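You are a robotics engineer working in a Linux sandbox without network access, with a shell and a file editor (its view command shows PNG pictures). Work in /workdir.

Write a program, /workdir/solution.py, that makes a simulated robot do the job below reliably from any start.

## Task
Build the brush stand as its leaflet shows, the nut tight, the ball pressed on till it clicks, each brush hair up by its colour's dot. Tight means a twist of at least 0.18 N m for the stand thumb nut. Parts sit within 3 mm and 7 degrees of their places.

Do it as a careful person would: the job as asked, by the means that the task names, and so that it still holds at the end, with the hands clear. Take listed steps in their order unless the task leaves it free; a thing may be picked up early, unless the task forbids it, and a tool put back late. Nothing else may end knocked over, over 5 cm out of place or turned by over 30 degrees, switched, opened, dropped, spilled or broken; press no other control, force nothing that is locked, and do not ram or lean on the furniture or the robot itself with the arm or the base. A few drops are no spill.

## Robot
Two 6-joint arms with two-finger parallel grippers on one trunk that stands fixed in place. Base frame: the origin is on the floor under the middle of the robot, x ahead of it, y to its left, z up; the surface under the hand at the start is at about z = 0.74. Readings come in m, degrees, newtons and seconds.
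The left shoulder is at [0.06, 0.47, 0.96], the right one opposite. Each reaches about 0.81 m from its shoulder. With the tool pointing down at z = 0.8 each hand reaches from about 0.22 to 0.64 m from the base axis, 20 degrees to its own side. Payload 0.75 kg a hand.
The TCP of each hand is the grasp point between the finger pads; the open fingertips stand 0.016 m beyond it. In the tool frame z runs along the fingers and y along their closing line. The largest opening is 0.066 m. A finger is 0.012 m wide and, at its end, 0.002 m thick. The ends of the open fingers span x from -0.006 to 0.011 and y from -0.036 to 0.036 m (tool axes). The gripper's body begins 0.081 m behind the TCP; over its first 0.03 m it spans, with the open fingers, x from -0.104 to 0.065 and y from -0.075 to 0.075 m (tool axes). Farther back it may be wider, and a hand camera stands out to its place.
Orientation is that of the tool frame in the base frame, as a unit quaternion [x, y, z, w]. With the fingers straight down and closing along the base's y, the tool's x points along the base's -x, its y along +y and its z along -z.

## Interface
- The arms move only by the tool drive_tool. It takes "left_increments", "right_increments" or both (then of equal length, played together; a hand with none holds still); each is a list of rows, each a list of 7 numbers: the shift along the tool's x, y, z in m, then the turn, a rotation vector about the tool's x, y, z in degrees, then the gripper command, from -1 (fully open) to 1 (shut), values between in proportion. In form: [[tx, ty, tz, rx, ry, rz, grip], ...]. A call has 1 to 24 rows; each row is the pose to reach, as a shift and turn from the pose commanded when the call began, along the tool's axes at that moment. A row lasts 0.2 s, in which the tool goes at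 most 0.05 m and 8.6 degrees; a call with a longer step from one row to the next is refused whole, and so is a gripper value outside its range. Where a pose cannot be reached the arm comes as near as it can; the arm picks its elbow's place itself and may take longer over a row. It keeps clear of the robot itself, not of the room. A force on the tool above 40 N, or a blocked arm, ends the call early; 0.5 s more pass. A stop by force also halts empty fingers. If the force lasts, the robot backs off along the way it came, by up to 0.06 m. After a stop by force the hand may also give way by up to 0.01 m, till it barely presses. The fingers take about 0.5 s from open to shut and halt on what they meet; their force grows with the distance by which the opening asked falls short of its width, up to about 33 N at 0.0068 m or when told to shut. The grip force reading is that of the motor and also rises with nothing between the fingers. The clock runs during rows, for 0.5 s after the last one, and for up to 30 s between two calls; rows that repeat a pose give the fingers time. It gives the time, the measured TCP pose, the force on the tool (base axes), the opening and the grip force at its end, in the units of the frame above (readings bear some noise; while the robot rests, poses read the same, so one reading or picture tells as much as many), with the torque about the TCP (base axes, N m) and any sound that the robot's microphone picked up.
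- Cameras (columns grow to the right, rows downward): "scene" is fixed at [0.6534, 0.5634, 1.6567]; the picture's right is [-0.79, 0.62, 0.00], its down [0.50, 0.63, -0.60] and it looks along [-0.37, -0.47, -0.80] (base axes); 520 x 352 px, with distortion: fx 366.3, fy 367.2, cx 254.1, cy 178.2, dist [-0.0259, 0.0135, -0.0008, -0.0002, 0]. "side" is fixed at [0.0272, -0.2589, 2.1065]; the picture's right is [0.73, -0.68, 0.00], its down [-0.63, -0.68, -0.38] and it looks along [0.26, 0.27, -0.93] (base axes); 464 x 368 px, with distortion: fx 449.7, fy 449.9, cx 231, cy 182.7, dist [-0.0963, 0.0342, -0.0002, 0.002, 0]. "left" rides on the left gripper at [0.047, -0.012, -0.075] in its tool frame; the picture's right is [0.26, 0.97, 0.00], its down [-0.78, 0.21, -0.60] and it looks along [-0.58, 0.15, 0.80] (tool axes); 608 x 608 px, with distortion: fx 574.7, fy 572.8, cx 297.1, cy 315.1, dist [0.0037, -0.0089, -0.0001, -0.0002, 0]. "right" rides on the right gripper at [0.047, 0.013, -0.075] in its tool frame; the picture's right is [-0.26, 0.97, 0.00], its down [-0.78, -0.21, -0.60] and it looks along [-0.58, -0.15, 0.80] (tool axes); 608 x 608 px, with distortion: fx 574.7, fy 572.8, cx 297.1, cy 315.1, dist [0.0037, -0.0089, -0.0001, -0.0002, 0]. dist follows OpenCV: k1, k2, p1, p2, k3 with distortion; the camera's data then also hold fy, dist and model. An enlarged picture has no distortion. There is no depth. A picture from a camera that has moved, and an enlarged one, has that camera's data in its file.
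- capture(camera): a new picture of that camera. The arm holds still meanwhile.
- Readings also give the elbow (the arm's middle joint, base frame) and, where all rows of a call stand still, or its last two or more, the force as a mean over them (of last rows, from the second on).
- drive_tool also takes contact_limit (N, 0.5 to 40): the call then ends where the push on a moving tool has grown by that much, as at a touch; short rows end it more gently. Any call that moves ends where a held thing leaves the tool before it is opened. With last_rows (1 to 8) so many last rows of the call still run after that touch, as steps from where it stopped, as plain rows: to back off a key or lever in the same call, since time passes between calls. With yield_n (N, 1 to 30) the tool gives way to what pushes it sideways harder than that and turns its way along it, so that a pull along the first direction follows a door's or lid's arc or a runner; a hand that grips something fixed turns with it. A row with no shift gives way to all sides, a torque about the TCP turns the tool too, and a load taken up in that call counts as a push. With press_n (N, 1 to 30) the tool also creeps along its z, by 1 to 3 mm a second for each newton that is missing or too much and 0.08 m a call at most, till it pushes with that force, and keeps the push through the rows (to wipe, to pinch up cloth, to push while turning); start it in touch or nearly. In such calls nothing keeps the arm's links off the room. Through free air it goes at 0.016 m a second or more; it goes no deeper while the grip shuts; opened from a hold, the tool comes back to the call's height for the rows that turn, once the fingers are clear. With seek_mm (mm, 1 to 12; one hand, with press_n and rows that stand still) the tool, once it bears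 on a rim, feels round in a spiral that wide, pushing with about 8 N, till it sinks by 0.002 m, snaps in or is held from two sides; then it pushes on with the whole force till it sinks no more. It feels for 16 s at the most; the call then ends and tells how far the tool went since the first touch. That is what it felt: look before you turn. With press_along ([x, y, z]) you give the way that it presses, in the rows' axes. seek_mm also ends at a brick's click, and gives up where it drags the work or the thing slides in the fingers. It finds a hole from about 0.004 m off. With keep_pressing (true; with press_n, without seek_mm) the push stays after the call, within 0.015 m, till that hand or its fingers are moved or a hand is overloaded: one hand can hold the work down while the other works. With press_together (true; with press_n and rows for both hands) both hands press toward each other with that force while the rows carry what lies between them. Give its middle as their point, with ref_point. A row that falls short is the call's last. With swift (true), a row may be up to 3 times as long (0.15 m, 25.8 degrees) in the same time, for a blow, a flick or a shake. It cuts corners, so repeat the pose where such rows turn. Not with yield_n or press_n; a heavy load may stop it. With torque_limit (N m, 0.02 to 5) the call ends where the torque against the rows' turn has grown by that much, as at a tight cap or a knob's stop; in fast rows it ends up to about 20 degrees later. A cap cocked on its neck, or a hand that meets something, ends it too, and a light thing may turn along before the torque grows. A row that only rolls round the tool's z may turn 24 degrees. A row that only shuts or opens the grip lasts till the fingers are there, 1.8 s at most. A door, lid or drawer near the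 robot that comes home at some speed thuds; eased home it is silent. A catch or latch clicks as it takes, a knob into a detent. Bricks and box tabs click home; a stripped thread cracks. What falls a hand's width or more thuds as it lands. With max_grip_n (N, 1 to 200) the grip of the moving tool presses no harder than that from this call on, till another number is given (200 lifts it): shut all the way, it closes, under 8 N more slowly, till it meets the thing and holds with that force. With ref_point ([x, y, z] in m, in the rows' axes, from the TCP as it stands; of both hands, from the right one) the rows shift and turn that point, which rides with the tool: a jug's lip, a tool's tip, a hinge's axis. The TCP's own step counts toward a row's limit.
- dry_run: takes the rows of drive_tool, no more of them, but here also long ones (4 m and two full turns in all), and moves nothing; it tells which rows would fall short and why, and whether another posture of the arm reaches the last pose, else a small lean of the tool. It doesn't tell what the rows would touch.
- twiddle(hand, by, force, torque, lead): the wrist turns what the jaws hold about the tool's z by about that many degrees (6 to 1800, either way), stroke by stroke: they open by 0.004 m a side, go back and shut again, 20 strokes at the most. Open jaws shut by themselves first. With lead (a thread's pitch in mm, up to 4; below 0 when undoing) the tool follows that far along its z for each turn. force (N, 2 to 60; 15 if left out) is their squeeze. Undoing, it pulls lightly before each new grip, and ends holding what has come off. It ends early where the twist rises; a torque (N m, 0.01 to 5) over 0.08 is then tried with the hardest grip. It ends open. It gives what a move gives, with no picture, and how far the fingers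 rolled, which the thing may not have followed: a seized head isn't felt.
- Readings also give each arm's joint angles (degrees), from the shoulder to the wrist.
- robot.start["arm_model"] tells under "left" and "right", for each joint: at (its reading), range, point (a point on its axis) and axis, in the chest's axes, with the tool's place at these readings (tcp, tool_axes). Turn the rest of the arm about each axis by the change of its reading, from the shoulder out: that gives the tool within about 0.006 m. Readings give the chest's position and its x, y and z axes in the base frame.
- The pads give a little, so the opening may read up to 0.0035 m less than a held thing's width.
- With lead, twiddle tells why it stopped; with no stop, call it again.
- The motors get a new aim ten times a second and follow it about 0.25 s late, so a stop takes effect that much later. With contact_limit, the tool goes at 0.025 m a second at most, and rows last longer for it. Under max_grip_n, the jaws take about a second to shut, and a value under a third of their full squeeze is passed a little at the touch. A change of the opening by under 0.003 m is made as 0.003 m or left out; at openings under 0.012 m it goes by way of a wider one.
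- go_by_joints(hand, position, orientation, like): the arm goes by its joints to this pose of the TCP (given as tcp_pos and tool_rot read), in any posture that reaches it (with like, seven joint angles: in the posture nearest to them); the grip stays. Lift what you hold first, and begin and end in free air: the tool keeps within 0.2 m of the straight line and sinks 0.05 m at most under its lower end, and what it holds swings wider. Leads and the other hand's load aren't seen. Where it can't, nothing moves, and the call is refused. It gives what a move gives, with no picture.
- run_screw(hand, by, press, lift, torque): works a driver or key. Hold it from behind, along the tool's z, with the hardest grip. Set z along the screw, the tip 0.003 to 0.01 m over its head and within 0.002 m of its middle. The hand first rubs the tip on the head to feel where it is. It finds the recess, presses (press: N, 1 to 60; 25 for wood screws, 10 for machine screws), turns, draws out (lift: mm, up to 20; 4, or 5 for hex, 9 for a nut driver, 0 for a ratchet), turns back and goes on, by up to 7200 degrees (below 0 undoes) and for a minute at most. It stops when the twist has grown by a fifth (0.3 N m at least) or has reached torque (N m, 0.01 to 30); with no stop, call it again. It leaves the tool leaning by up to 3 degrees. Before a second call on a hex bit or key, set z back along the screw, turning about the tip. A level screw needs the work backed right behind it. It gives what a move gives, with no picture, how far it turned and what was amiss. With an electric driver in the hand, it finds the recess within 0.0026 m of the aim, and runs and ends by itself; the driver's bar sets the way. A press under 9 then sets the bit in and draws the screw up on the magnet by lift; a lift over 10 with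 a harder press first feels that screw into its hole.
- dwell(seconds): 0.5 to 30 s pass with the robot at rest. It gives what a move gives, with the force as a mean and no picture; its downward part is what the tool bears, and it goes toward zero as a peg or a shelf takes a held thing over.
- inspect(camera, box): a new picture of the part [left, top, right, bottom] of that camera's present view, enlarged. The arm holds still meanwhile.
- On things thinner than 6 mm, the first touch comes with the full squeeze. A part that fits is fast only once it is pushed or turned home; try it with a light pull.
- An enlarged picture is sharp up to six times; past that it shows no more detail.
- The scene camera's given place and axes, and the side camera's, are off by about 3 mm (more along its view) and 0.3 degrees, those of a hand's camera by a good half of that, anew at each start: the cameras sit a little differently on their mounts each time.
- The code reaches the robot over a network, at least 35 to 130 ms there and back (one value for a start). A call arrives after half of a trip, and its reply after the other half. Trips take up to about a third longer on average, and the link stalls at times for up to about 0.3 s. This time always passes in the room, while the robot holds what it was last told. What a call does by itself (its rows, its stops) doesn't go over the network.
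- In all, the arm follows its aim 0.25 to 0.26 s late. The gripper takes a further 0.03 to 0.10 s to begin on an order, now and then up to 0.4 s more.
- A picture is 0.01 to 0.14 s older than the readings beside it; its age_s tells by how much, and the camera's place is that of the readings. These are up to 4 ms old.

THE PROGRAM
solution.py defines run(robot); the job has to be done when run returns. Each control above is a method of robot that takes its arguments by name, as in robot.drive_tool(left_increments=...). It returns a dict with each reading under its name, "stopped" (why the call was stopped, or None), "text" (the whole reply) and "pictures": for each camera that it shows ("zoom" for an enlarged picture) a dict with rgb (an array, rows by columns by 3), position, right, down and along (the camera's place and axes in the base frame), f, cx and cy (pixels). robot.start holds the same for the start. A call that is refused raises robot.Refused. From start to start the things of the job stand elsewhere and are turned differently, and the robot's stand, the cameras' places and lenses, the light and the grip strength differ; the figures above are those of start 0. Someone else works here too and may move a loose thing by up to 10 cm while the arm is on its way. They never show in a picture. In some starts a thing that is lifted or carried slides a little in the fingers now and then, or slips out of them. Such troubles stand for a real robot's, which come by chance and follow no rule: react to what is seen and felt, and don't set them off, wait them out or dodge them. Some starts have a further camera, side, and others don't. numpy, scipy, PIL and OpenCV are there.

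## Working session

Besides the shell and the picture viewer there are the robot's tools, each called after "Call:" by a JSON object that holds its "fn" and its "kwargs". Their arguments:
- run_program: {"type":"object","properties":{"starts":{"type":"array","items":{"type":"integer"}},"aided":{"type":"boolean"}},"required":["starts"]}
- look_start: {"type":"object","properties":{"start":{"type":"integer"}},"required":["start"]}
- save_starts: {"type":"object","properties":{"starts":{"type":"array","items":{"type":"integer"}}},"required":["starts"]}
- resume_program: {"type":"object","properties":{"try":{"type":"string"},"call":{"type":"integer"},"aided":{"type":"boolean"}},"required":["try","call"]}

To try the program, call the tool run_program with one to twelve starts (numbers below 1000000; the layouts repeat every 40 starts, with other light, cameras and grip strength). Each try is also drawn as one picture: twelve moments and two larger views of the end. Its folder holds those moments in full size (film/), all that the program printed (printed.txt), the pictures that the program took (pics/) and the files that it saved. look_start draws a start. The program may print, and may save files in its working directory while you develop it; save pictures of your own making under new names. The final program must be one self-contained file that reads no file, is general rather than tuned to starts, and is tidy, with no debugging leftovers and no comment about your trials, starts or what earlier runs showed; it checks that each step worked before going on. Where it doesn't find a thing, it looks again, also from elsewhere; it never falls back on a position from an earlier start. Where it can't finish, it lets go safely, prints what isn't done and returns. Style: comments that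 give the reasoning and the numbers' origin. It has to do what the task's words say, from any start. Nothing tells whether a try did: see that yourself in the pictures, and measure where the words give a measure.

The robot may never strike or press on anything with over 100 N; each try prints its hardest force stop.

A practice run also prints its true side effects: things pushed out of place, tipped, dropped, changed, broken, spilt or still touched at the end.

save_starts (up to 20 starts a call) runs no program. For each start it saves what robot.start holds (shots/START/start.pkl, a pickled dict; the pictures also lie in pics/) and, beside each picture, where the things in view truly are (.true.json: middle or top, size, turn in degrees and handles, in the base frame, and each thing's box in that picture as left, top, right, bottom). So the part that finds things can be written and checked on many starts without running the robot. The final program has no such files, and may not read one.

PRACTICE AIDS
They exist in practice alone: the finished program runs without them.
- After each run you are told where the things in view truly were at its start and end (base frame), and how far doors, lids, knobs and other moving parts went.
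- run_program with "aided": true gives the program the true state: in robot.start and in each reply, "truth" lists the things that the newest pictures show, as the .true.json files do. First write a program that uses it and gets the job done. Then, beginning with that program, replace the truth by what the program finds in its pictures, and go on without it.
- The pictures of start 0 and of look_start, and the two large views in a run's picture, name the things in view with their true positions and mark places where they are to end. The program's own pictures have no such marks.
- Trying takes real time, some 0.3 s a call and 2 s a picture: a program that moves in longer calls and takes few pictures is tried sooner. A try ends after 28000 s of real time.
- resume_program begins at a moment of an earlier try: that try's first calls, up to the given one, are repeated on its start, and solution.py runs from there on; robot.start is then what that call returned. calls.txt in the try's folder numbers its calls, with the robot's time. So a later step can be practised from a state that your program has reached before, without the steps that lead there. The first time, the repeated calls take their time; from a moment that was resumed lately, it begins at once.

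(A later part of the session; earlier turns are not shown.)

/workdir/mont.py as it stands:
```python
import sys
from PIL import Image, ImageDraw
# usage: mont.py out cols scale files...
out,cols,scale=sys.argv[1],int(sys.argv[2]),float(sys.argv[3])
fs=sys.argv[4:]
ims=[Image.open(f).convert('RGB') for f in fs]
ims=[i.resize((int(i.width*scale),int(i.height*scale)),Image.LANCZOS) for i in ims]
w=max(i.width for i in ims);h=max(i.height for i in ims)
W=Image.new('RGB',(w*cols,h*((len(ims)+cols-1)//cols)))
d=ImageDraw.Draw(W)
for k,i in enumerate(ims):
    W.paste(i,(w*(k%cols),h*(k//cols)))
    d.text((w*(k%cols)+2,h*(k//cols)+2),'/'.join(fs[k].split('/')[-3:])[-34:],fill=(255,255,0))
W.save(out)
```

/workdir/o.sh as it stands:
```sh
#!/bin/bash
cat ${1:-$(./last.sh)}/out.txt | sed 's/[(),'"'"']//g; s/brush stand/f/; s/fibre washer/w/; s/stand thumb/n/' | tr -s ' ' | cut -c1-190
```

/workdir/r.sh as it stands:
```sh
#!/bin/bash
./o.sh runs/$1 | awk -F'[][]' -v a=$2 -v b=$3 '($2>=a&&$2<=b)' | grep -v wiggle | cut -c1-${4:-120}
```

```bash
cd /workdir && cat src/d_vision.py; ls runs/052_start181/ | head -50
```

```text
# ---------------------------------------------------------------------------
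# Pictures, and fitting shapes to their edges
# ---------------------------------------------------------------------------

def camera_pose(picture):
    axes = np.c_[picture["right"], picture["down"], picture["along"]]
    return pose(Rotation.from_matrix(axes).as_matrix(), picture["position"])


def finger_corners(opening, sense, height):
    """The corners of one finger's cross-section at this height along the tool's z.

    The tip is centred 2.7 mm off the TCP and the finger flares by 0.3 mm per
    mm behind it, as its outline in the hand cameras shows.
    """
    back = FINGER_TIP - height
    half = 5.6 * MM + 0.3 * back
    inner, outer = opening / 2 + 0.02 * back, opening / 2 + 2.7 * MM + 0.31 * back
    return np.array([(FINGER_MIDDLE + x, sense * y, height)
                     for x, y in ((-half, inner), (half, inner), (half, outer), (-half, outer))])


class View:
    """A hand camera's picture with its calibrated pose.

    The lens distorts by about a tenth of a pixel, so it is taken as a pinhole.
    """

    def __init__(self, picture, arm):
        self.rgb = np.ascontiguousarray(picture["rgb"], np.uint8)
        self.focal = np.array([picture["f"], picture.get("fy") or picture["f"]])
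        self.centre = np.array([picture["cx"], picture["cy"]])
        self.arm, self.joints, self.opening = arm, arm.joints, arm.opening
        self.reported = camera_pose(picture) @ inverse(arm.mount)
        self.grains, self.paints = {}, None
        self.relocate()

    def relocate(self):
        """Take up the arm's latest calibration and blank out its fingers."""
        self.frame = self.arm.corrected(self.reported, self.joints) @ self.arm.true_mount
        self.eye = self.frame[:3, 3]
        self.free = np.zeros(self.rgb.shape[:2], np.uint8)
        self.free[4:-4, 4:-4] = 1
        self.blank_fingers(self.frame @ inverse(self.arm.true_mount), self.opening)

    def blank_fingers(self, tool, opening):
        band = int(2 * self.arm.mount_doubt * self.scale(tool[:3, 3])) + 1
        for sense in (-1, 1):
            corners = np.vstack([finger_corners(opening, sense, z) for z in (FINGER_TIP, -55 * MM)])
            hull = cv2.convexHull(self.pixels(apply(tool, corners)).astype(np.int32))
            cv2.fillPoly(self.free, [hull], 0)
            cv2.polylines(self.free, [hull], True, 0, min(band, 100))

    def pixels(self, points):
        local = (points - self.eye) @ self.frame[:3, :3]
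        return self.centre + self.focal * local[..., :2] / np.maximum(local[..., 2:], 1e-3)

    def rays(self, pixels):
        flat = (np.asarray(pixels, float) - self.centre) / self.focal
        return unit(np.concatenate([flat, np.ones_like(flat[..., :1])], -1) @ self.frame[:3, :3].T)

    def at_height(self, pixels, height):
        rays = self.rays(pixels)
        return self.eye + rays * (height - self.eye[2]) / np.minimum(rays[..., 2:], -1e-3)

    def scale(self, point):
        """Pixels per metre at this point."""
        return self.focal[0] / max(float((point - self.eye) @ self.frame[:3, 2]), 1e-3)

    def shows(self, pixels):
        return self.at(self.free, pixels) > 0

    def sees(self, points, others):
        """Which points are in the picture and not hidden by those other things."""
        shown = self.shows(self.pixels(points))
        rays = unit(points - self.eye)
        for other in others:
            towards = other.middle - self.eye
            if ((rays @ towards) ** 2 > towards @ towards - other.shape.size ** 2).any():
                back = inverse(other.frame)
                shown &= ~other.shape.hides(apply(back, points), apply(back, self.eye))
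        return shown

    def colours(self, pixels):
        return sample(self.rgb, pixels)

    def balance(self, board):
        """Take out colour cast and exposure, with the board as a grey card: its commonest colour."""
        pixels = self.pixels(apply(board, grid(BOARD_SIDES, 20 * MM).reshape(-1, 3)))
        colours = self.colours(pixels[self.shows(pixels)])
        alike = cdist(colours, colours) < 22
        if len(colours) > 60 and alike.sum(1).max() > 0.35 * len(colours):
            self.arm.gains = BOARD_GREY / np.maximum(colours[alike[alike.sum(1).argmax()]].mean(0), 1)
        hue, saturation, value = cv2.split(hsv(cv2.blur(self.rgb, (3, 3)) * np.float32(self.arm.gains)))
        self.paints = sum(np.uint16(1 << bit) * ((abs(wrap(hue - middle, 360)) <= spread) & (palest <= saturation)
                                                 & (saturation <= fullest) & (darkest <= value) & (value <= brightest))
                          for bit, (middle, spread, palest, fullest, darkest, brightest) in enumerate(PAINTS.values()))

    def painted(self, paint, pixels=None):
        """Whether the balanced picture shows this paint, at these pixels or at all of them."""
        return (self.paints if pixels is None else self.at(self.paints, pixels)) & (1 << list(PAINTS).index(paint)) > 0

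    def at(self, image, pixels):
        limit = np.array(image.shape[1::-1]) - 1
        column, row = np.moveaxis(np.clip(pixels + 0.5, 0, limit).astype(int), -1, 0)
        return image[row, column]

    def edge_directions(self, shrink):
        """At each pixel of the shrunk picture, twice its edge's angle as a complex number up to 1 long."""
        if shrink not in self.grains:
            small, free = (cv2.resize(image.astype(np.float32), None, fx=1 / shrink, fy=1 / shrink,
                                      interpolation=cv2.INTER_AREA) for image in (self.rgb, self.free))
            slopes = (cv2.Sobel(small, -1, 1, 0) + 1j * cv2.Sobel(small, -1, 0, 1)) / 8
            # Faint and strong edges count alike, once well above the grain.
            field = (slopes ** 2).sum(2) / ((abs(slopes) ** 2).sum(2) + 6.0 ** 2) * (free > 0.9)
            self.grains[shrink] = gaussian_filter(field.astype(np.complex64), 0.7)
        return self.grains[shrink]

    def outline(self, shape, frame, others=()):
        """The shape's visible edge points: in space, in the picture, and their normals there."""
        points, tangents, shown = shape.outline(apply(inverse(frame), self.eye))
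        points, tangents = apply(frame, points[shown]), tangents[shown] @ frame[:3, :3].T
        pixels = self.pixels(points)
        shown = self.sees(points, others)
        along = unit(self.pixels(points + 0.1 * MM * tangents) - pixels)
        return points[shown], pixels[shown], np.c_[-along[shown, 1], along[shown, 0]]


def hsv(rgb):
    """Hue in degrees, saturation and value from 0 to 1, for colours in the last axis."""
    rgb = np.asarray(rgb, np.float32)
    return cv2.cvtColor(rgb.reshape(1, -1, 3) / 255, cv2.COLOR_RGB2HSV).reshape(rgb.shape)


def sample(image, pixels):
    """The image's values between its pixels."""
    limit = np.array(image.shape[1::-1]) - 1.001
    pixels = np.clip(pixels, 0, limit)
    whole = pixels.astype(int)
    x, y = whole[..., 0], whole[..., 1]
    u, v = (pixels - whole)[..., :1], (pixels - whole)[..., 1:]
    return ((image[y, x] * (1 - u) + image[y, x + 1] * u) * (1 - v)
            + (image[y + 1, x] * (1 - u) + image[y + 1, x + 1] * u) * v)


def edge_offsets(view, pixels, normals, reach):
    """How far along its normal each point finds an edge, and how clear that is (0 to 1)."""
    steps = np.arange(-reach - 2, reach + 3)
    across = pixels[:, None] + steps[:, None] * normals[:, None]
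    tangents = np.c_[normals[:, 1], -normals[:, 0]][:, None]
    profile = sum(view.colours(across + shift * tangents) for shift in (-1.3, 0, 1.3)) / 3
    slope = np.linalg.norm(profile[:, 2:] - profile[:, :-2], axis=2) / 2
    before, here, after = slope[:, :-2], slope[:, 1:-1], slope[:, 2:]
    # Grain makes slopes of up to about 2 levels a pixel; a ripple beside a
    # far stronger edge is the camera's sharpening.
    peak = (here >= before) & (here > after) & (here > 2.0) & view.shows(across[:, 2:-2])
    peak &= here > 0.35 * cv2.dilate(slope, np.ones((1, 7)))[:, 1:-1]
    clearness = peak * here / (here + 6.0)
    best = np.argmax(clearness * np.exp(-0.5 * (steps[2:-2] / (0.8 * reach)) ** 2), axis=1)
    before, here, after, clearness = (a[np.arange(len(best)), best] for a in (before, here, after, clearness))
    return best - reach + 0.5 * (after - before) / np.maximum(2 * here - before - after, 1e-6), clearness


def match(shape, frame, view, reach, others=(), normal=None):
    """Slide a guess by up to reach to where its outline best matches the picture: (score, frame).

    It slides in the plane with this normal, or else across the line of sight.
    """
    middle = apply(frame, shape.middle)
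    _, pixels, normals = view.outline(shape, frame, others)
    # About 25 pixels to the radius forgive a guess that is a few per cent or degrees out.
    shrink = max(1, round(view.scale(middle) * min(max(shape.radius, 10 * MM), 22 * MM) / 25))
    field = view.edge_directions(shrink)
    steps = int(min(reach * view.scale(middle) / shrink, 70)) + 1
    scores = np.zeros((2 * steps + 1,) * 2)
    padded = np.pad(field, steps + 1)
    for (x, y), phase in zip(((pixels + 0.5) / shrink).astype(int) + 1, (normals[:, 0] - 1j * normals[:, 1]) ** 2):
        scores += (padded[y:y + 2 * steps + 1, x:x + 2 * steps + 1] * phase).real
    offset = (np.array(np.unravel_index(scores.argmax(), scores.shape)[::-1]) - steps) * shrink
    ray = view.rays(view.pixels(middle) + offset)
    normal = ray if normal is None else normal
    moved = view.eye + ray * ((middle - view.eye) @ normal) / (ray @ normal)
    return scores.max() / max(len(pixels), 40), shifted(frame, moved - middle)


class Fit:
    """A shape's pose fitted to the edges in one or more views.

    doubt is the guess's standard deviation: three shifts and three turns
    along the given axes, about the given pivot in the shape. support tells
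    what share of the visible outline lies on an edge.

    Each view may show the shape shifted a little; slips are the shifts to begin
    with. Along the line of sight that is because the radius is known only to
    0.15 mm. Across it, the readings are good to 0.2 mm, and the calibration to
    0.4 mm more for each 0.1 m that a camera is away from the middle of all.
    """

    def __init__(self, shape, guess, views, doubt, others=(), axes=None, pivot=None, reach=6, slips=0):
        pivot = shape.middle if pivot is None else pivot
        spin = np.kron(np.eye(2), np.eye(3) if axes is None else axes)
        sights = np.array([apply(guess, shape.middle) - view.eye for view in views])
        slips, slack = slips + 0 * sights, 0.2 * MM + 0.004 * norm(sights.std(0))
        prior = block_diag(spin @ np.diag(np.asarray(doubt, float) ** -2) @ spin.T,
                           *(np.linalg.inv(slack ** 2 * np.eye(3) + np.outer(depth, depth)) for depth in sights * 0.15 * MM / shape.radius))
        start = here = guess @ pose(position=pivot)
        for width in (reach, reach, 0.7 * reach, 0.5 * reach, 0.35 * reach, 2, 2, 2):
            width = max(2, round(width))
            slopes, offsets, clearness = zip(*(self.measure(shape, shifted(here, slip), pivot, view, others, width)
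                                               for view, slip in zip(views, slips)))
            slopes = np.c_[np.vstack(slopes), block_diag(*(slope[:, :3] for slope in slopes))]
            offsets, clearness = np.concatenate(offsets), np.concatenate(clearness)
            moved, step = np.r_[difference(here, start), slips.ravel()], np.zeros(len(prior))
            for tolerance in (0.7 * width, 0.45 * width, 0.3 * width):
                misses = offsets - slopes @ step
                # An edge point is good to about half a pixel.
                weights = clearness / (1 + (misses / tolerance) ** 2) ** 2 / 0.5 ** 2
                information = slopes.T @ (slopes * weights[:, None]) + prior
                step = np.linalg.solve(information, slopes.T @ (weights * offsets) - prior @ moved)
            here, slips = nudged(here, step[:6]), slips + step[6:].reshape(-1, 3)
        self.frame, self.covariance = here @ pose(position=-pivot), np.linalg.inv(information)[:6, :6]
        self.count, self.slip = len(offsets), np.linalg.norm(np.cross(slips, unit(sights)), axis=1).max() / slack
        self.hits = float((np.minimum(2 * clearness, 1) * (abs(offsets - slopes @ step) < 1.0)).sum())
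        self.support = self.hits / max(self.count, 20)

    @staticmethod
    def measure(shape, here, pivot, view, others, width):
        """For each point of the outline: how its offset changes with the pose, that offset, and its clearness."""
        points, pixels, normals = view.outline(shape, here @ pose(position=-pivot), others)
        if not len(points):
            return np.zeros((0, 6)), np.zeros(0), np.zeros(0)
        depth = (points - view.eye) @ view.frame[:3, 2]
        local = np.c_[normals * view.focal, -(normals * (pixels - view.centre)).sum(1)] / depth[:, None]
        slope = local @ view.frame[:3, :3].T
        offsets, clearness = edge_offsets(view, pixels, normals, width)
        return np.c_[slope, np.cross(points - here[:3, 3], slope)], np.where(clearness > 0, offsets, 0), clearness


calls.txt
dbg_0084_confirm.jpg
dbg_0088_confirm.jpg
dbg_0090_confirm.jpg
dbg_0093_measure.jpg
dbg_0096_measure.jpg
dbg_0101_watch.jpg
dbg_0110_watch.jpg
dbg_0131_measure.jpg
dbg_0135_confirm.jpg
dbg_0138_confirm.jpg
dbg_0140_confirm.jpg
dbg_0144_measure.jpg
dbg_0147_measure.jpg
dbg_0152_watch.jpg
dbg_0159_watch.jpg
dbg_0178_measure.jpg
dbg_0183_confirm.jpg
dbg_0187_confirm.jpg
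dbg_0191_confirm.jpg
dbg_0194_measure.jpg
dbg_0197_measure.jpg
dbg_0202_watch.jpg
dbg_0215_watch.jpg
dbg_0232_measure.jpg
dbg_0236_confirm.jpg
dbg_0239_confirm.jpg
dbg_0241_confirm.jpg
dbg_0324_confirm.jpg
dbg_0327_confirm.jpg
dbg_0330_confirm.jpg
dbg_0332_confirm.jpg
dbg_0335_confirm.jpg
dbg_0337_confirm.jpg
dbg_0379_confirm.jpg
dbg_0382_confirm.jpg
dbg_0385_confirm.jpg
dbg_0425_confirm.jpg
dbg_0430_confirm.jpg
dbg_0434_confirm.jpg
dbg_0436_confirm.jpg
dbg_0439_confirm.jpg
dbg_0441_confirm.jpg
dbg_0444_confirm.jpg
dbg_0447_confirm.jpg
dbg_0449_confirm.jpg
dbg_0454_confirm.jpg
dbg_0456_confirm.jpg
dbg_0460_confirm.jpg
dbg_0464_confirm.jpg
```

```bash
cd /workdir && python mont.py /tmp/m.png 3 0.7 runs/052_start181/dbg_032{4,7}_confirm.jpg runs/052_start181/dbg_033{0,2,5,7}_confirm.jpg; ./r.sh 052_start181 280 340; cat dev/full.py | head -150
```

```text
[282] FIND cpu 13 missing [long sleeve] []
[282] DONE take_stock
[282] TROUBLE in locate : the long sleeve is not to be seen [0.61 0.65 0.59]
[284] DONE recover
[322] FIND cpu 14 missing [] []
[322] DONE take_stock
[330] confirm long sleeve False 0.70 err [-2.9 -3.8 -0.4] lean 90/T90 cpu 2
[337] confirm long sleeve False 0.79 err [-2.7 -2.7 -0.1] lean 90/T90 cpu 2
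[337] TROUBLE in locate : the long sleeve is not to be seen [0.76 0.27 0.79]
[339] DONE recover
def main(robot):
    job=Job(robot); job.build(); say('UNDONE',job.undone()); print(len(job.undone()),'undone')
```

View /tmp/m.png

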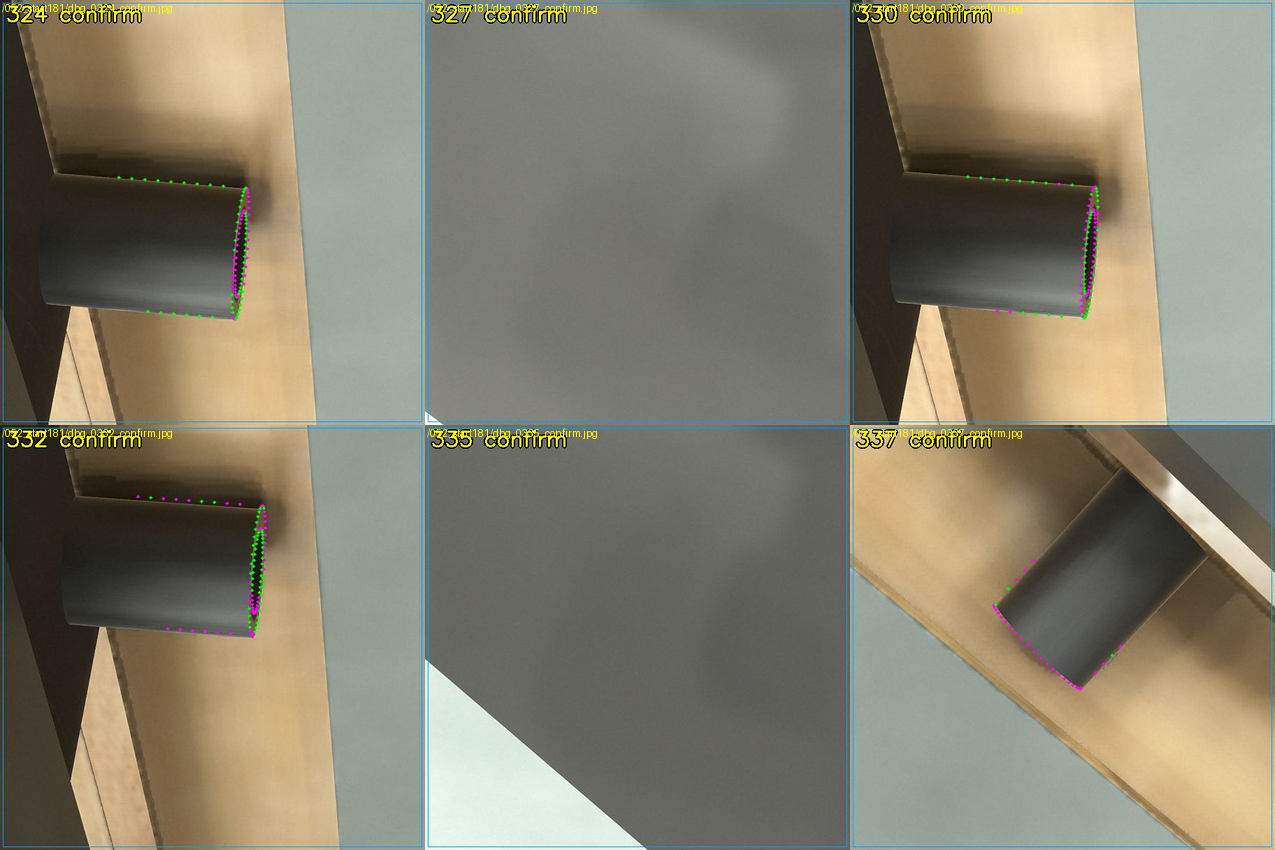

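```bash
cd /workdir && cat src/h_planning.py src/c_shapes.py
```

```text
# ---------------------------------------------------------------------------
# Choosing an arm and a grip that suit both ends of a move
# ---------------------------------------------------------------------------

# The pads pinch a part's axis 6 mm behind the fingertips.
PINCH = 6 * MM
# From this far back along the fingers the camera sees a part above the fingertips.
BACK_OFF = 45 * MM

# slant is the angle in degrees between the fingers and the part's axis, and floor the
# height in the part of the fingertips' lower corner. In a shallow grip that corner
# stays 1.3 mm inside the part's outline, so that one lying flat can be taken.
# Only the ball can be held with a roll, the pads not square to its axis.
Grip = collections.namedtuple("Grip", "slant floor shallow roll", defaults=[0])


@functools.lru_cache(maxsize=50000)
def holding(part, azimuth, grip):
    """The tool's pose in the frame of a part that it holds from this azimuth."""
    sine, cosine = abs(math.sin(grip.slant * DEG)), abs(math.cos(grip.slant * DEG))
    depth, floor = PINCH, grip.floor
    if grip.shallow and part.slender:
        depth = (np.interp(floor, *part.shape.profile.T[::-1]) - 1.3 * MM - 5.6 * MM * cosine) / max(sine, 0.5)
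    elif grip.shallow and abs(grip.slant) < 70:
        floor = max(floor, 1.3 * MM)
    pinch = pose(tool_axes(azimuth * DEG, grip.slant * DEG, grip.roll * DEG), (floor + depth * cosine + 5.6 * MM * sine) * Z)
    return pinch @ pose(position=(-FINGER_MIDDLE, 0, depth - FINGER_TIP))


def grip_of(in_hand):
    """The azimuth and grip nearest to how a part sits in the hand."""
    tool = inverse(in_hand)
    sense = 1 if np.cross(tool[:3, 2], tool[:3, 1])[2] > 0 else -1
    if abs(tool[2, 1]) < 0.15:
        azimuth, roll = heading(tool[:, 1]) - math.pi / 2, 0
    else:
        azimuth, roll = heading(sense * tool[:, 2]), math.atan(-tool[2, 1] / tool[2, 0])
    slant = math.atan2(tool[:3, 2] @ level(azimuth), -tool[2, 2])
    height = apply(tool, (FINGER_MIDDLE, 0, FINGER_TIP - PINCH))[2]
    floor = height - PINCH * abs(math.cos(slant)) - 5.6 * MM * abs(math.sin(slant))
    return azimuth / DEG, Grip(slant / DEG, floor, True, roll / DEG)


def between_pads(held, askew=False):
    """A pose in the hand, once the pads have drawn the axis into the plane between them; if askew, only the middle."""
    pinch = apply(inverse(held), (FINGER_MIDDLE, 0, FINGER_TIP - PINCH)) * Z
    rotation = swing(held[:3, 2], held[:3, 2] * (1, askew, 1)) @ held[:3, :3]
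    return pose(rotation, apply(held, pinch) * (1, 0, 1)) @ pose(position=-pinch)


def behind(tool, distance):
    return tool @ pose(position=-distance * Z)


def strain(path):
    """How unfit postures are for fine work: near full stretch or a joint's stop, wrist nearly straight or much twisted."""
    path = np.array(path)
    return (np.interp(path[:, 2].min() / DEG, (24, 34, 60), (7, 1.3, 0)) + np.interp(spare(path) / DEG, (0, 4.7), (7, 0))
            + np.interp(abs(path[:, 4]).min() / DEG, (0, 10, 25), (12.5, 1.5, 0))
            + 0.15 * abs(path[:, 3]).max() + 0.1 * abs(path[:, 5]).max())


class Stance:
    """A posture that holds a part at rest, with the ways from there upward and back along the fingers."""

    def __init__(self, arm, part, frame, azimuth, grip, hold, joints, lift, things):
        self.arm, self.part, self.frame, self.azimuth, self.grip = arm, part, frame, azimuth, grip
        self.hold, self.joints, self.lift, self.things = hold, joints, lift, things
        # What has gone wrong once is better tried in another way.
        self.strain = strain([joints]) + 2 * sum(abs(joints - other).max() < 12 * DEG for other in arm.unlucky)
        self.in_hole = part.slender and frame[2, 2] > 0.9
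        self.above = self.behind = self.opening = None

    def crowding(self):
        """The cost of these ways, with the best opening of the fingers; infinite if there is no room.

        It is worked out only when asked for, and sets the ways' ends and the opening.
        """
        arm, tool = self.arm, self.frame @ self.hold
        # In a shallow grip the fingertips are meant to touch the ground.
        margin = -0.8 * MM if self.grip.shallow else 1 * MM
        # Only the fingers may come close to anything, and only to the ground and to a stand that they work at.
        close = [thing for thing in self.things
                 if isinstance(thing.shape, Slab) or thing.close and norm((thing.frame - self.frame)[:2, 3]) < 0.05]
        strangers, itself = [thing for thing in self.things if thing not in close], Thing("itself", self.part.shape, self.frame)
        # A second thing between the fingers would trap the hand.
        throat = np.array([(*apply(tool, -depth * MM * Z), 8 * MM) for depth in range(15, 70, 10)])
        if gap(arm.balls(self.joints, self.part.width), self.things) < margin or gap(throat, strangers) < 0:
            return math.inf
        up, back = (arm.straight(self.joints, goal, 15 * MM) for goal in (shifted(tool, self.lift * Z), behind(tool, BACK_OFF)))
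        if not (up and back):
            return math.inf
        self.above, self.behind, path = up[-1], back[-1], [self.joints, *back, *up]
        firm = [thing for thing in self.things if thing.close and not isinstance(thing.shape, Slab)]
        least, tightest = math.inf, 4.5 * MM if self.in_hole else margin + 1 * MM
        for play, cost in ((14 * MM, 0), (7 * MM, 0.7)):
            room = 12 * MM
            for joints in path:
                balls = arm.balls(joints, self.part.width + play)
                room = min(room, gap(balls, strangers), gap(balls[balls[:, 3] > 0], firm) - 3 * MM)
                if room < tightest or gap(balls, [*close, itself]) < margin:
                    break
            else:
                if (cost := cost + 3 * (1 - room / (12 * MM))) < least:
                    least, self.opening = cost, self.part.width + play
            if least <= 0.7:
                break
        extra = strain(path) - strain(path[:1])
        # A standing brush has enough other ways to be choosy.
        return least + extra if self.strain + extra < (6 if self.in_hole else 13) else math.inf

    def needs(self, part, frame):
        """Whether the arm needs the room that a part would take in this pose."""
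        things = [Thing(part.name, part.shape, frame)]
        return any(gap(self.arm.balls(joints, self.opening), things) < 12 * MM for joints in (self.joints, self.above, self.behind))


@contextlib.contextmanager
def wary_of(stance):
    """The stance counts as unlucky unless what is done with it comes to its end."""
    stance.arm.unlucky.append(stance.joints)
    yield
    stance.arm.unlucky.pop()


def headroom(part, frame, things):
    """How far above this pose a part is clear, by 3 mm, of the post or hole that it stands on or in."""
    tops = ground(frame[:3, 3] + grid((18 * MM, 18 * MM), 3 * MM), things)[..., 2]
    return max(tops.max() - apply(frame, part.shape.skin)[:, 2].min(), 0) + 3 * MM


def stances(arms, part, frames, grips):
    """All stances within reach for a part in one of these poses, the fingers level or pointing down."""
    found, things = [], [thing for thing in arms[0].obstacles() if thing is not part]
    for frame in frames:
        lift = max(headroom(part, frame, things) + 14 * MM, 30 * MM)
        for grip, azimuth in itertools.product(grips, range(0, 360, 10)):
            tool = frame @ (hold := holding(part, azimuth, grip))
            if tool[2, 2] < 0.05:
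                found += [Stance(arm, part, frame, azimuth, grip, hold, joints, lift, things)
                          for arm in arms for joints in arm.solutions(tool) if spare(joints) > 1 * DEG]
    return found


def last_resort(arms, part):
    """A stance in which the very fingertips get hold of a small part, bred from chance ones; or None.

    The pads may come askew, for they turn the part square as they shut. Both
    they and the part reach at least 2.5 mm beyond the point that is pinched.
    """
    def judged(arm, spin, values):
        azimuth, tilt, roll, across, depth, height = values = np.clip(values, least, most)
        rotation = tool_axes(heading(part.middle - arm.shoulder) + azimuth * DEG, tilt * DEG, (spin + roll) * DEG)
        tool = (pose(rotation, apply(part.frame, height * Z))
                @ pose(position=(across * MM - FINGER_MIDDLE, 0, depth * MM - FINGER_TIP)))
        askew = 0 if part.shape.smooth else abs(rotation[:, 1] @ part.axis)
        if askew > 0.7 or (joints := arm.reach(tool)) is None or spare(joints) < 1 * DEG:
            return []
        hold, balls = inverse(part.frame) @ tool, arm.balls(joints, part.width + 7 * MM)
        stance = Stance(arm, part, part.frame, *grip_of(inverse(hold)), hold, joints, 30 * MM, things)
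        crowding = max(0, 3 - 3 * gap(balls, things) / MM) + max(0, 3 - gap(balls, strangers) / (4 * MM))
        return [(stance.strain + crowding + 12 * askew + 0.4 * (abs(across) - depth), stance, spin, values)]

    things = [thing for thing in arms[0].obstacles() if thing is not part]
    strangers, chance = [thing for thing in things if not thing.close], np.random.default_rng(0)
    low, high = (part.shape.middle[2],) * 2 if part.shape.smooth else (2.5 * MM, part.shape.height - 2.5 * MM)
    least, most = np.array([(-70, -20, -25, -3.5, 2.5, low), (70, 80, 25, 3.5, 6, high)])
    found = [item for arm, spin in itertools.product(arms, (0, 180))
             for values in chance.uniform(least, most, (4000, 6)) for item in judged(arm, spin, values)]
    for spread in (0.08, 0.06, 0.04, 0.03, 0.02, 0.01):
        found += [item for _, stance, spin, values in sorted(found, key=first)[:40] * 15
                  for item in judged(stance.arm, spin, chance.normal(values, spread * (most - least)))]
    return next((stance for _, stance, _, _ in sorted(found, key=first) if stance.crowding < math.inf), None)


def best_move(starts, ends):
    """The best two stances, one of each, that have the same grip; None if there are none."""
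    pairs, alike = [], collections.defaultdict(list)
    for end in ends:
        alike[end.arm, end.grip].append(end)
    for start in starts:
        # A shallow grip holds a brush only weakly, and one that stands has no need of it.
        for end in () if start.in_hole and start.grip.shallow else alike[start.arm, start.grip]:
            if not start.part.keyed or (start.azimuth - end.azimuth) % 90 == 0:
                effort = 0.5 * start.strain + end.strain + 0.1 * abs(start.joints - end.joints).sum()
                pairs.append((effort + 0.03 * abs(end.grip.slant - end.part.slants[0]), start, end))
    least, best = math.inf, None
    for cost, start, end in sorted(pairs, key=first):
        if cost < least and cost + end.crowding < least and cost + end.crowding + start.crowding < least:
            least, best = cost + end.crowding + start.crowding, (start, end)
    return best


def vantage(arm, points, screens, wish, avoid=()):
    """A posture from which the camera sees these points past the screens.

    wish gives the cost of a direction of view, and avoid is room to be left free.
    """
    target, options, things = np.mean(points, axis=0), [], [*arm.surroundings(), *avoid]
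    for distance, azimuth, tilt in itertools.product((0.17, 0.22, 0.28, 0.36), range(-75, 76, 15), (-15, 0, 15, 30, 42)):
        tool = arm.looking(target, distance, heading(target - arm.shoulder) + azimuth * DEG, tilt * DEG)
        if (joints := arm.reach(tool)) is not None and strain([joints]) < 4:
            eye = (tool @ arm.mount)[:3, 3]
            hidden = np.mean([gap(np.pad(np.linspace(point, eye, 60)[4:], ((0, 0), (0, 1))), screens) < 2 * MM for point in points])
            options.append((wish(unit(target - eye)) + 3 * (distance + hidden) + 0.05 * abs(joints - arm.joints).sum(), joints))
    roomy = (joints for _, joints in sorted(options, key=first) if gap(arm.balls(joints), things) > 20 * MM)
    for joints in itertools.islice(roomy, 4):
        if arm.route(joints) is not None:
            return joints
    raise Trouble(f"the {arm.side} arm has nowhere to look from")
# ---------------------------------------------------------------------------
# Shapes: what a thing looks like from anywhere, and the room it takes
# ---------------------------------------------------------------------------

def circle(centre, radius, count, axes=(X, Y)):
    """Points and tangents round a circle."""
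    angles = (np.arange(count)[:, None] + 0.5) * 2 * math.pi / count
    outward = np.cos(angles) * axes[0] + np.sin(angles) * axes[1]
    return centre + radius * outward, np.cos(angles) * axes[1] - np.sin(angles) * axes[0]


def line(start, end, count):
    """Points and tangents along a line; the ends are left out, for corners blur."""
    return start + np.linspace(0.12, 0.88, count)[:, None] * (end - start), np.tile(unit(end - start), (count, 1))


def around(corners, count):
    """Evenly spaced points and tangents round a polygon."""
    sides = np.roll(corners, -1, axis=0) - corners
    ends = np.cumsum(np.linalg.norm(sides, axis=1))
    along = (np.arange(count) + 0.5) / count * ends[-1]
    side = np.searchsorted(ends, along)
    return (corners + sides)[side] - (ends[side] - along)[:, None] * unit(sides)[side], unit(sides)[side]


def square(half, height):
    return [np.array([x * half, y * half, height]) for x, y in ((1, 1), (-1, 1), (-1, -1), (1, -1))]


def square_edges(half, height, count=10):
    corners = square(half, height)
    return [line(corners[k - 1], corners[k], count) for k in range(4)]


def station(index, radius, height):
    """One of the eight places round the post; they lie half a step off its flats."""
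    return radius * level((22.5 + 45 * index) * DEG) + height * Z


def station_circles(radius, height, size, count=14):
    return [circle(station(k, radius, height), size, count) for k in range(8)]


class Turned:
    """A turned part: its profile as (radius, height) in mm, anticlockwise from below.

    The origin is the middle of its underside. sharp is the stretch of the
    profile that shows clear limbs and, unless told otherwise, a rim at each
    corner; marks are further edges on the part. A smooth part is convex and
    shows only its silhouette and marks.
    """

    CELL = 0.2 * MM
    BORDER = 15 * MM

    def __init__(self, profile, marks=(), sharp=slice(None), rims=True, smooth=False):
        self.profile = np.array(profile, float) * MM
        self.smooth = smooth
        self.sharp = [] if smooth else self.profile[sharp]
        self.mesh = np.vstack([circle(z * Z, r, 32)[0] for r, z in self.profile]) if smooth else None
        self.radius, self.height = self.profile.max(0)
        self.middle, self.turned_over = 0.5 * self.height * Z, pose(about_y(math.pi), self.height * Z)
        self.size = math.hypot(self.radius, self.height / 2)
        self.edges = list(marks) + [circle(z * Z, r, 72 if r > 20 * MM else 44 if r > 5.5 * MM else 14)
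                                    for r, z in self.sharp if r > 0 and rims]
        rings = np.vstack([np.linspace(a, b, 1 + int(norm(b - a) / (8 * MM)), endpoint=False)
                           for a, b in zip(self.profile, np.roll(self.profile, -1, axis=0))])
        self.skin = np.vstack([circle(z * Z, r, 4 + int(r / (1.2 * MM)))[0] for r, z in rings])
        columns, rows = ((self.profile.max(0) + [self.BORDER, 2 * self.BORDER]) / self.CELL).astype(int)
        filled = np.zeros((rows, columns), np.uint8)
        cv2.fillPoly(filled, [np.round((self.profile + [0, self.BORDER]) / self.CELL).astype(np.int32)], 1)
        self.depths = self.CELL * (cv2.distanceTransform(1 - filled, cv2.DIST_L2, 5)
                                   - np.maximum(cv2.distanceTransform(filled, cv2.DIST_L2, 5) - 1, 0))
        self.tops = np.where(filled.any(0), self.CELL * (rows - 1 - filled[::-1].argmax(0)) - self.BORDER, -1)

    def top(self, points):
        """The height of its top over or under points; far below where it has none."""
        across = np.hypot(points[..., 0], points[..., 1]) / self.CELL
        return self.tops[np.minimum(across.astype(int), len(self.tops) - 1)]

    def distance(self, points):
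        """How far points are from the surface; below zero inside."""
        across = np.hypot(points[..., 0], points[..., 1]) / self.CELL
        up = (points[..., 2] + self.BORDER) / self.CELL
        row, column = np.clip(up, 0, len(self.depths) - 1), np.minimum(across, self.depths.shape[1] - 1)
        beyond = self.CELL * np.hypot(across - column, up - row)
        return self.depths[(row + 0.5).astype(int), (column + 0.5).astype(int)] + beyond

    def hides(self, points, eye):
        """Which points this shape hides from the eye."""
        rays = eye - points
        flat = np.maximum((rays[:, :2] ** 2).sum(1), 1e-12)
        nearest = -(points[:, :2] * rays[:, :2]).sum(1) / flat
        half = np.sqrt(np.maximum(nearest ** 2 + (self.radius ** 2 - (points[:, :2] ** 2).sum(1)) / flat, 0))
        ends = (np.array([[0], [self.height]]) - points[:, 2]) / np.where(rays[:, 2] == 0, 1e-12, rays[:, 2])
        enters = np.maximum.reduce([nearest - half, ends.min(0), 0 * half])
        leaves = np.minimum.reduce([nearest + half, ends.max(0), 0 * half + 1])
        crossing = enters < leaves
        along = enters[crossing, None] + np.linspace(0.02, 0.98, 24) * (leaves - enters)[crossing, None]
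        samples = points[crossing, None] + along[..., None] * rays[crossing, None]
        crossing[crossing] = (self.distance(samples) < -0.5 * self.CELL).any(1)
        return crossing

    def outline(self, eye):
        """Points and tangents of all edges and limbs as from the eye, and which of them show."""
        edges = list(self.edges)
        if self.smooth:
            rays = (self.mesh - eye) @ swing(Z, self.middle - eye)
            corners = self.mesh[cv2.convexHull(np.float32(rays[:, :2] / rays[:, 2:]), returnPoints=False)[:, 0]]
            edges.append(around(corners, 90))
        real = [True] * len(edges)
        for (r0, z0), (r1, z1) in zip(self.sharp, self.sharp[1:]):
            if z1 > z0 and r0 > 0 and r1 > 0:
                cosine = (r0 + (r1 - r0) * (eye[2] - z0) / (z1 - z0)) / max(math.hypot(*eye[:2]), 1e-9)
                for sense in (-1, 1):
                    side = level(heading(eye) + sense * math.acos(np.clip(cosine, -1, 1)))
                    count = 12 if z1 - z0 > 17 * MM else 6 if z1 - z0 > 3.5 * MM else 2
                    edges.append(line(r0 * side + z0 * Z, r1 * side + z1 * Z, count))
                    real.append(abs(cosine) < 0.95)
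        points, tangents = (np.vstack(column) for column in zip(*edges))
        return points, tangents, np.repeat(real, [len(edge[0]) for edge in edges]) & ~self.hides(points, eye)


class Group:
    """Several things taken as one shape, in the frame of the first."""

    def __init__(self, things):
        self.members = [(thing.shape, inverse(things[0].frame) @ thing.frame) for thing in things]
        self.middle, self.radius = things[0].shape.middle, things[0].shape.radius

    def outline(self, eye):
        columns = []
        for shape, place in self.members:
            points, tangents, shown = shape.outline(apply(inverse(place), eye))
            points = apply(place, points)
            for other, there in self.members:
                if other is not shape:
                    shown &= ~other.hides(apply(inverse(there), points), apply(inverse(there), eye))
            columns.append((points, tangents @ place[:3, :3].T, shown))
        return [np.concatenate(column) for column in zip(*columns)]


class Block:
    """A box about its middle."""

    def __init__(self, sides):
        self.half = np.array(sides) / 2
        self.middle = np.zeros(3)
        self.size = norm(self.half)

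    def distance(self, points):
        beyond = abs(points) - self.half
        return np.linalg.norm(np.maximum(beyond, 0), axis=-1) + np.minimum(beyond.max(-1), 0)

    def top(self, points):
        return np.where((abs(points[..., :2]) < self.half[:2]).all(-1), self.half[2], -1)

    def hides(self, points, eye):
        # A millimetre is taken off each side, so that what lies against the box stays in sight.
        slabs = (np.array([[[-1]], [[1]]]) * (self.half - MM) - points) / (eye - points + 1e-12)
        return np.maximum(slabs.min(0).max(1), 0) < np.minimum(slabs.max(0).min(1), 1)


class Slab(Block):
    """A box that things lie on. It hides nothing, so a guess that is a little low keeps its whole outline."""

    def hides(self, points, eye):
        return np.zeros(len(points), bool)


class Cluster:
    """An arm as an obstacle to the other: its balls, the mere points among them thinned out.

    They are made 15 mm fatter, for near itself the robot would steer off the commanded path.
    """

    middle, size = np.zeros(3), 9.0

    def __init__(self, balls):
        self.balls = np.vstack([balls[balls[:, 3] > 0] + (0, 0, 0, 15 * MM), balls[balls[:, 3] == 0][::5] + (0, 0, 0, 5 * MM)])

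    def distance(self, points):
        return (cdist(points, self.balls[:, :3]) - self.balls[:, 3]).min(1)


class Thing:
    """A shape with a name, a paint and, once it has been seen, a place. The fingers may come close to some."""

    def __init__(self, name, shape, frame=None, close=False, paint=None):
        self.name, self.shape, self.frame, self.close, self.paint = name, shape, frame, close, paint
        self.slender = isinstance(shape, Turned) and shape.height > 10 * shape.radius

    @property
    def middle(self):
        return apply(self.frame, self.shape.middle)

    @property
    def axis(self):
        return self.frame[:3, 2]
```

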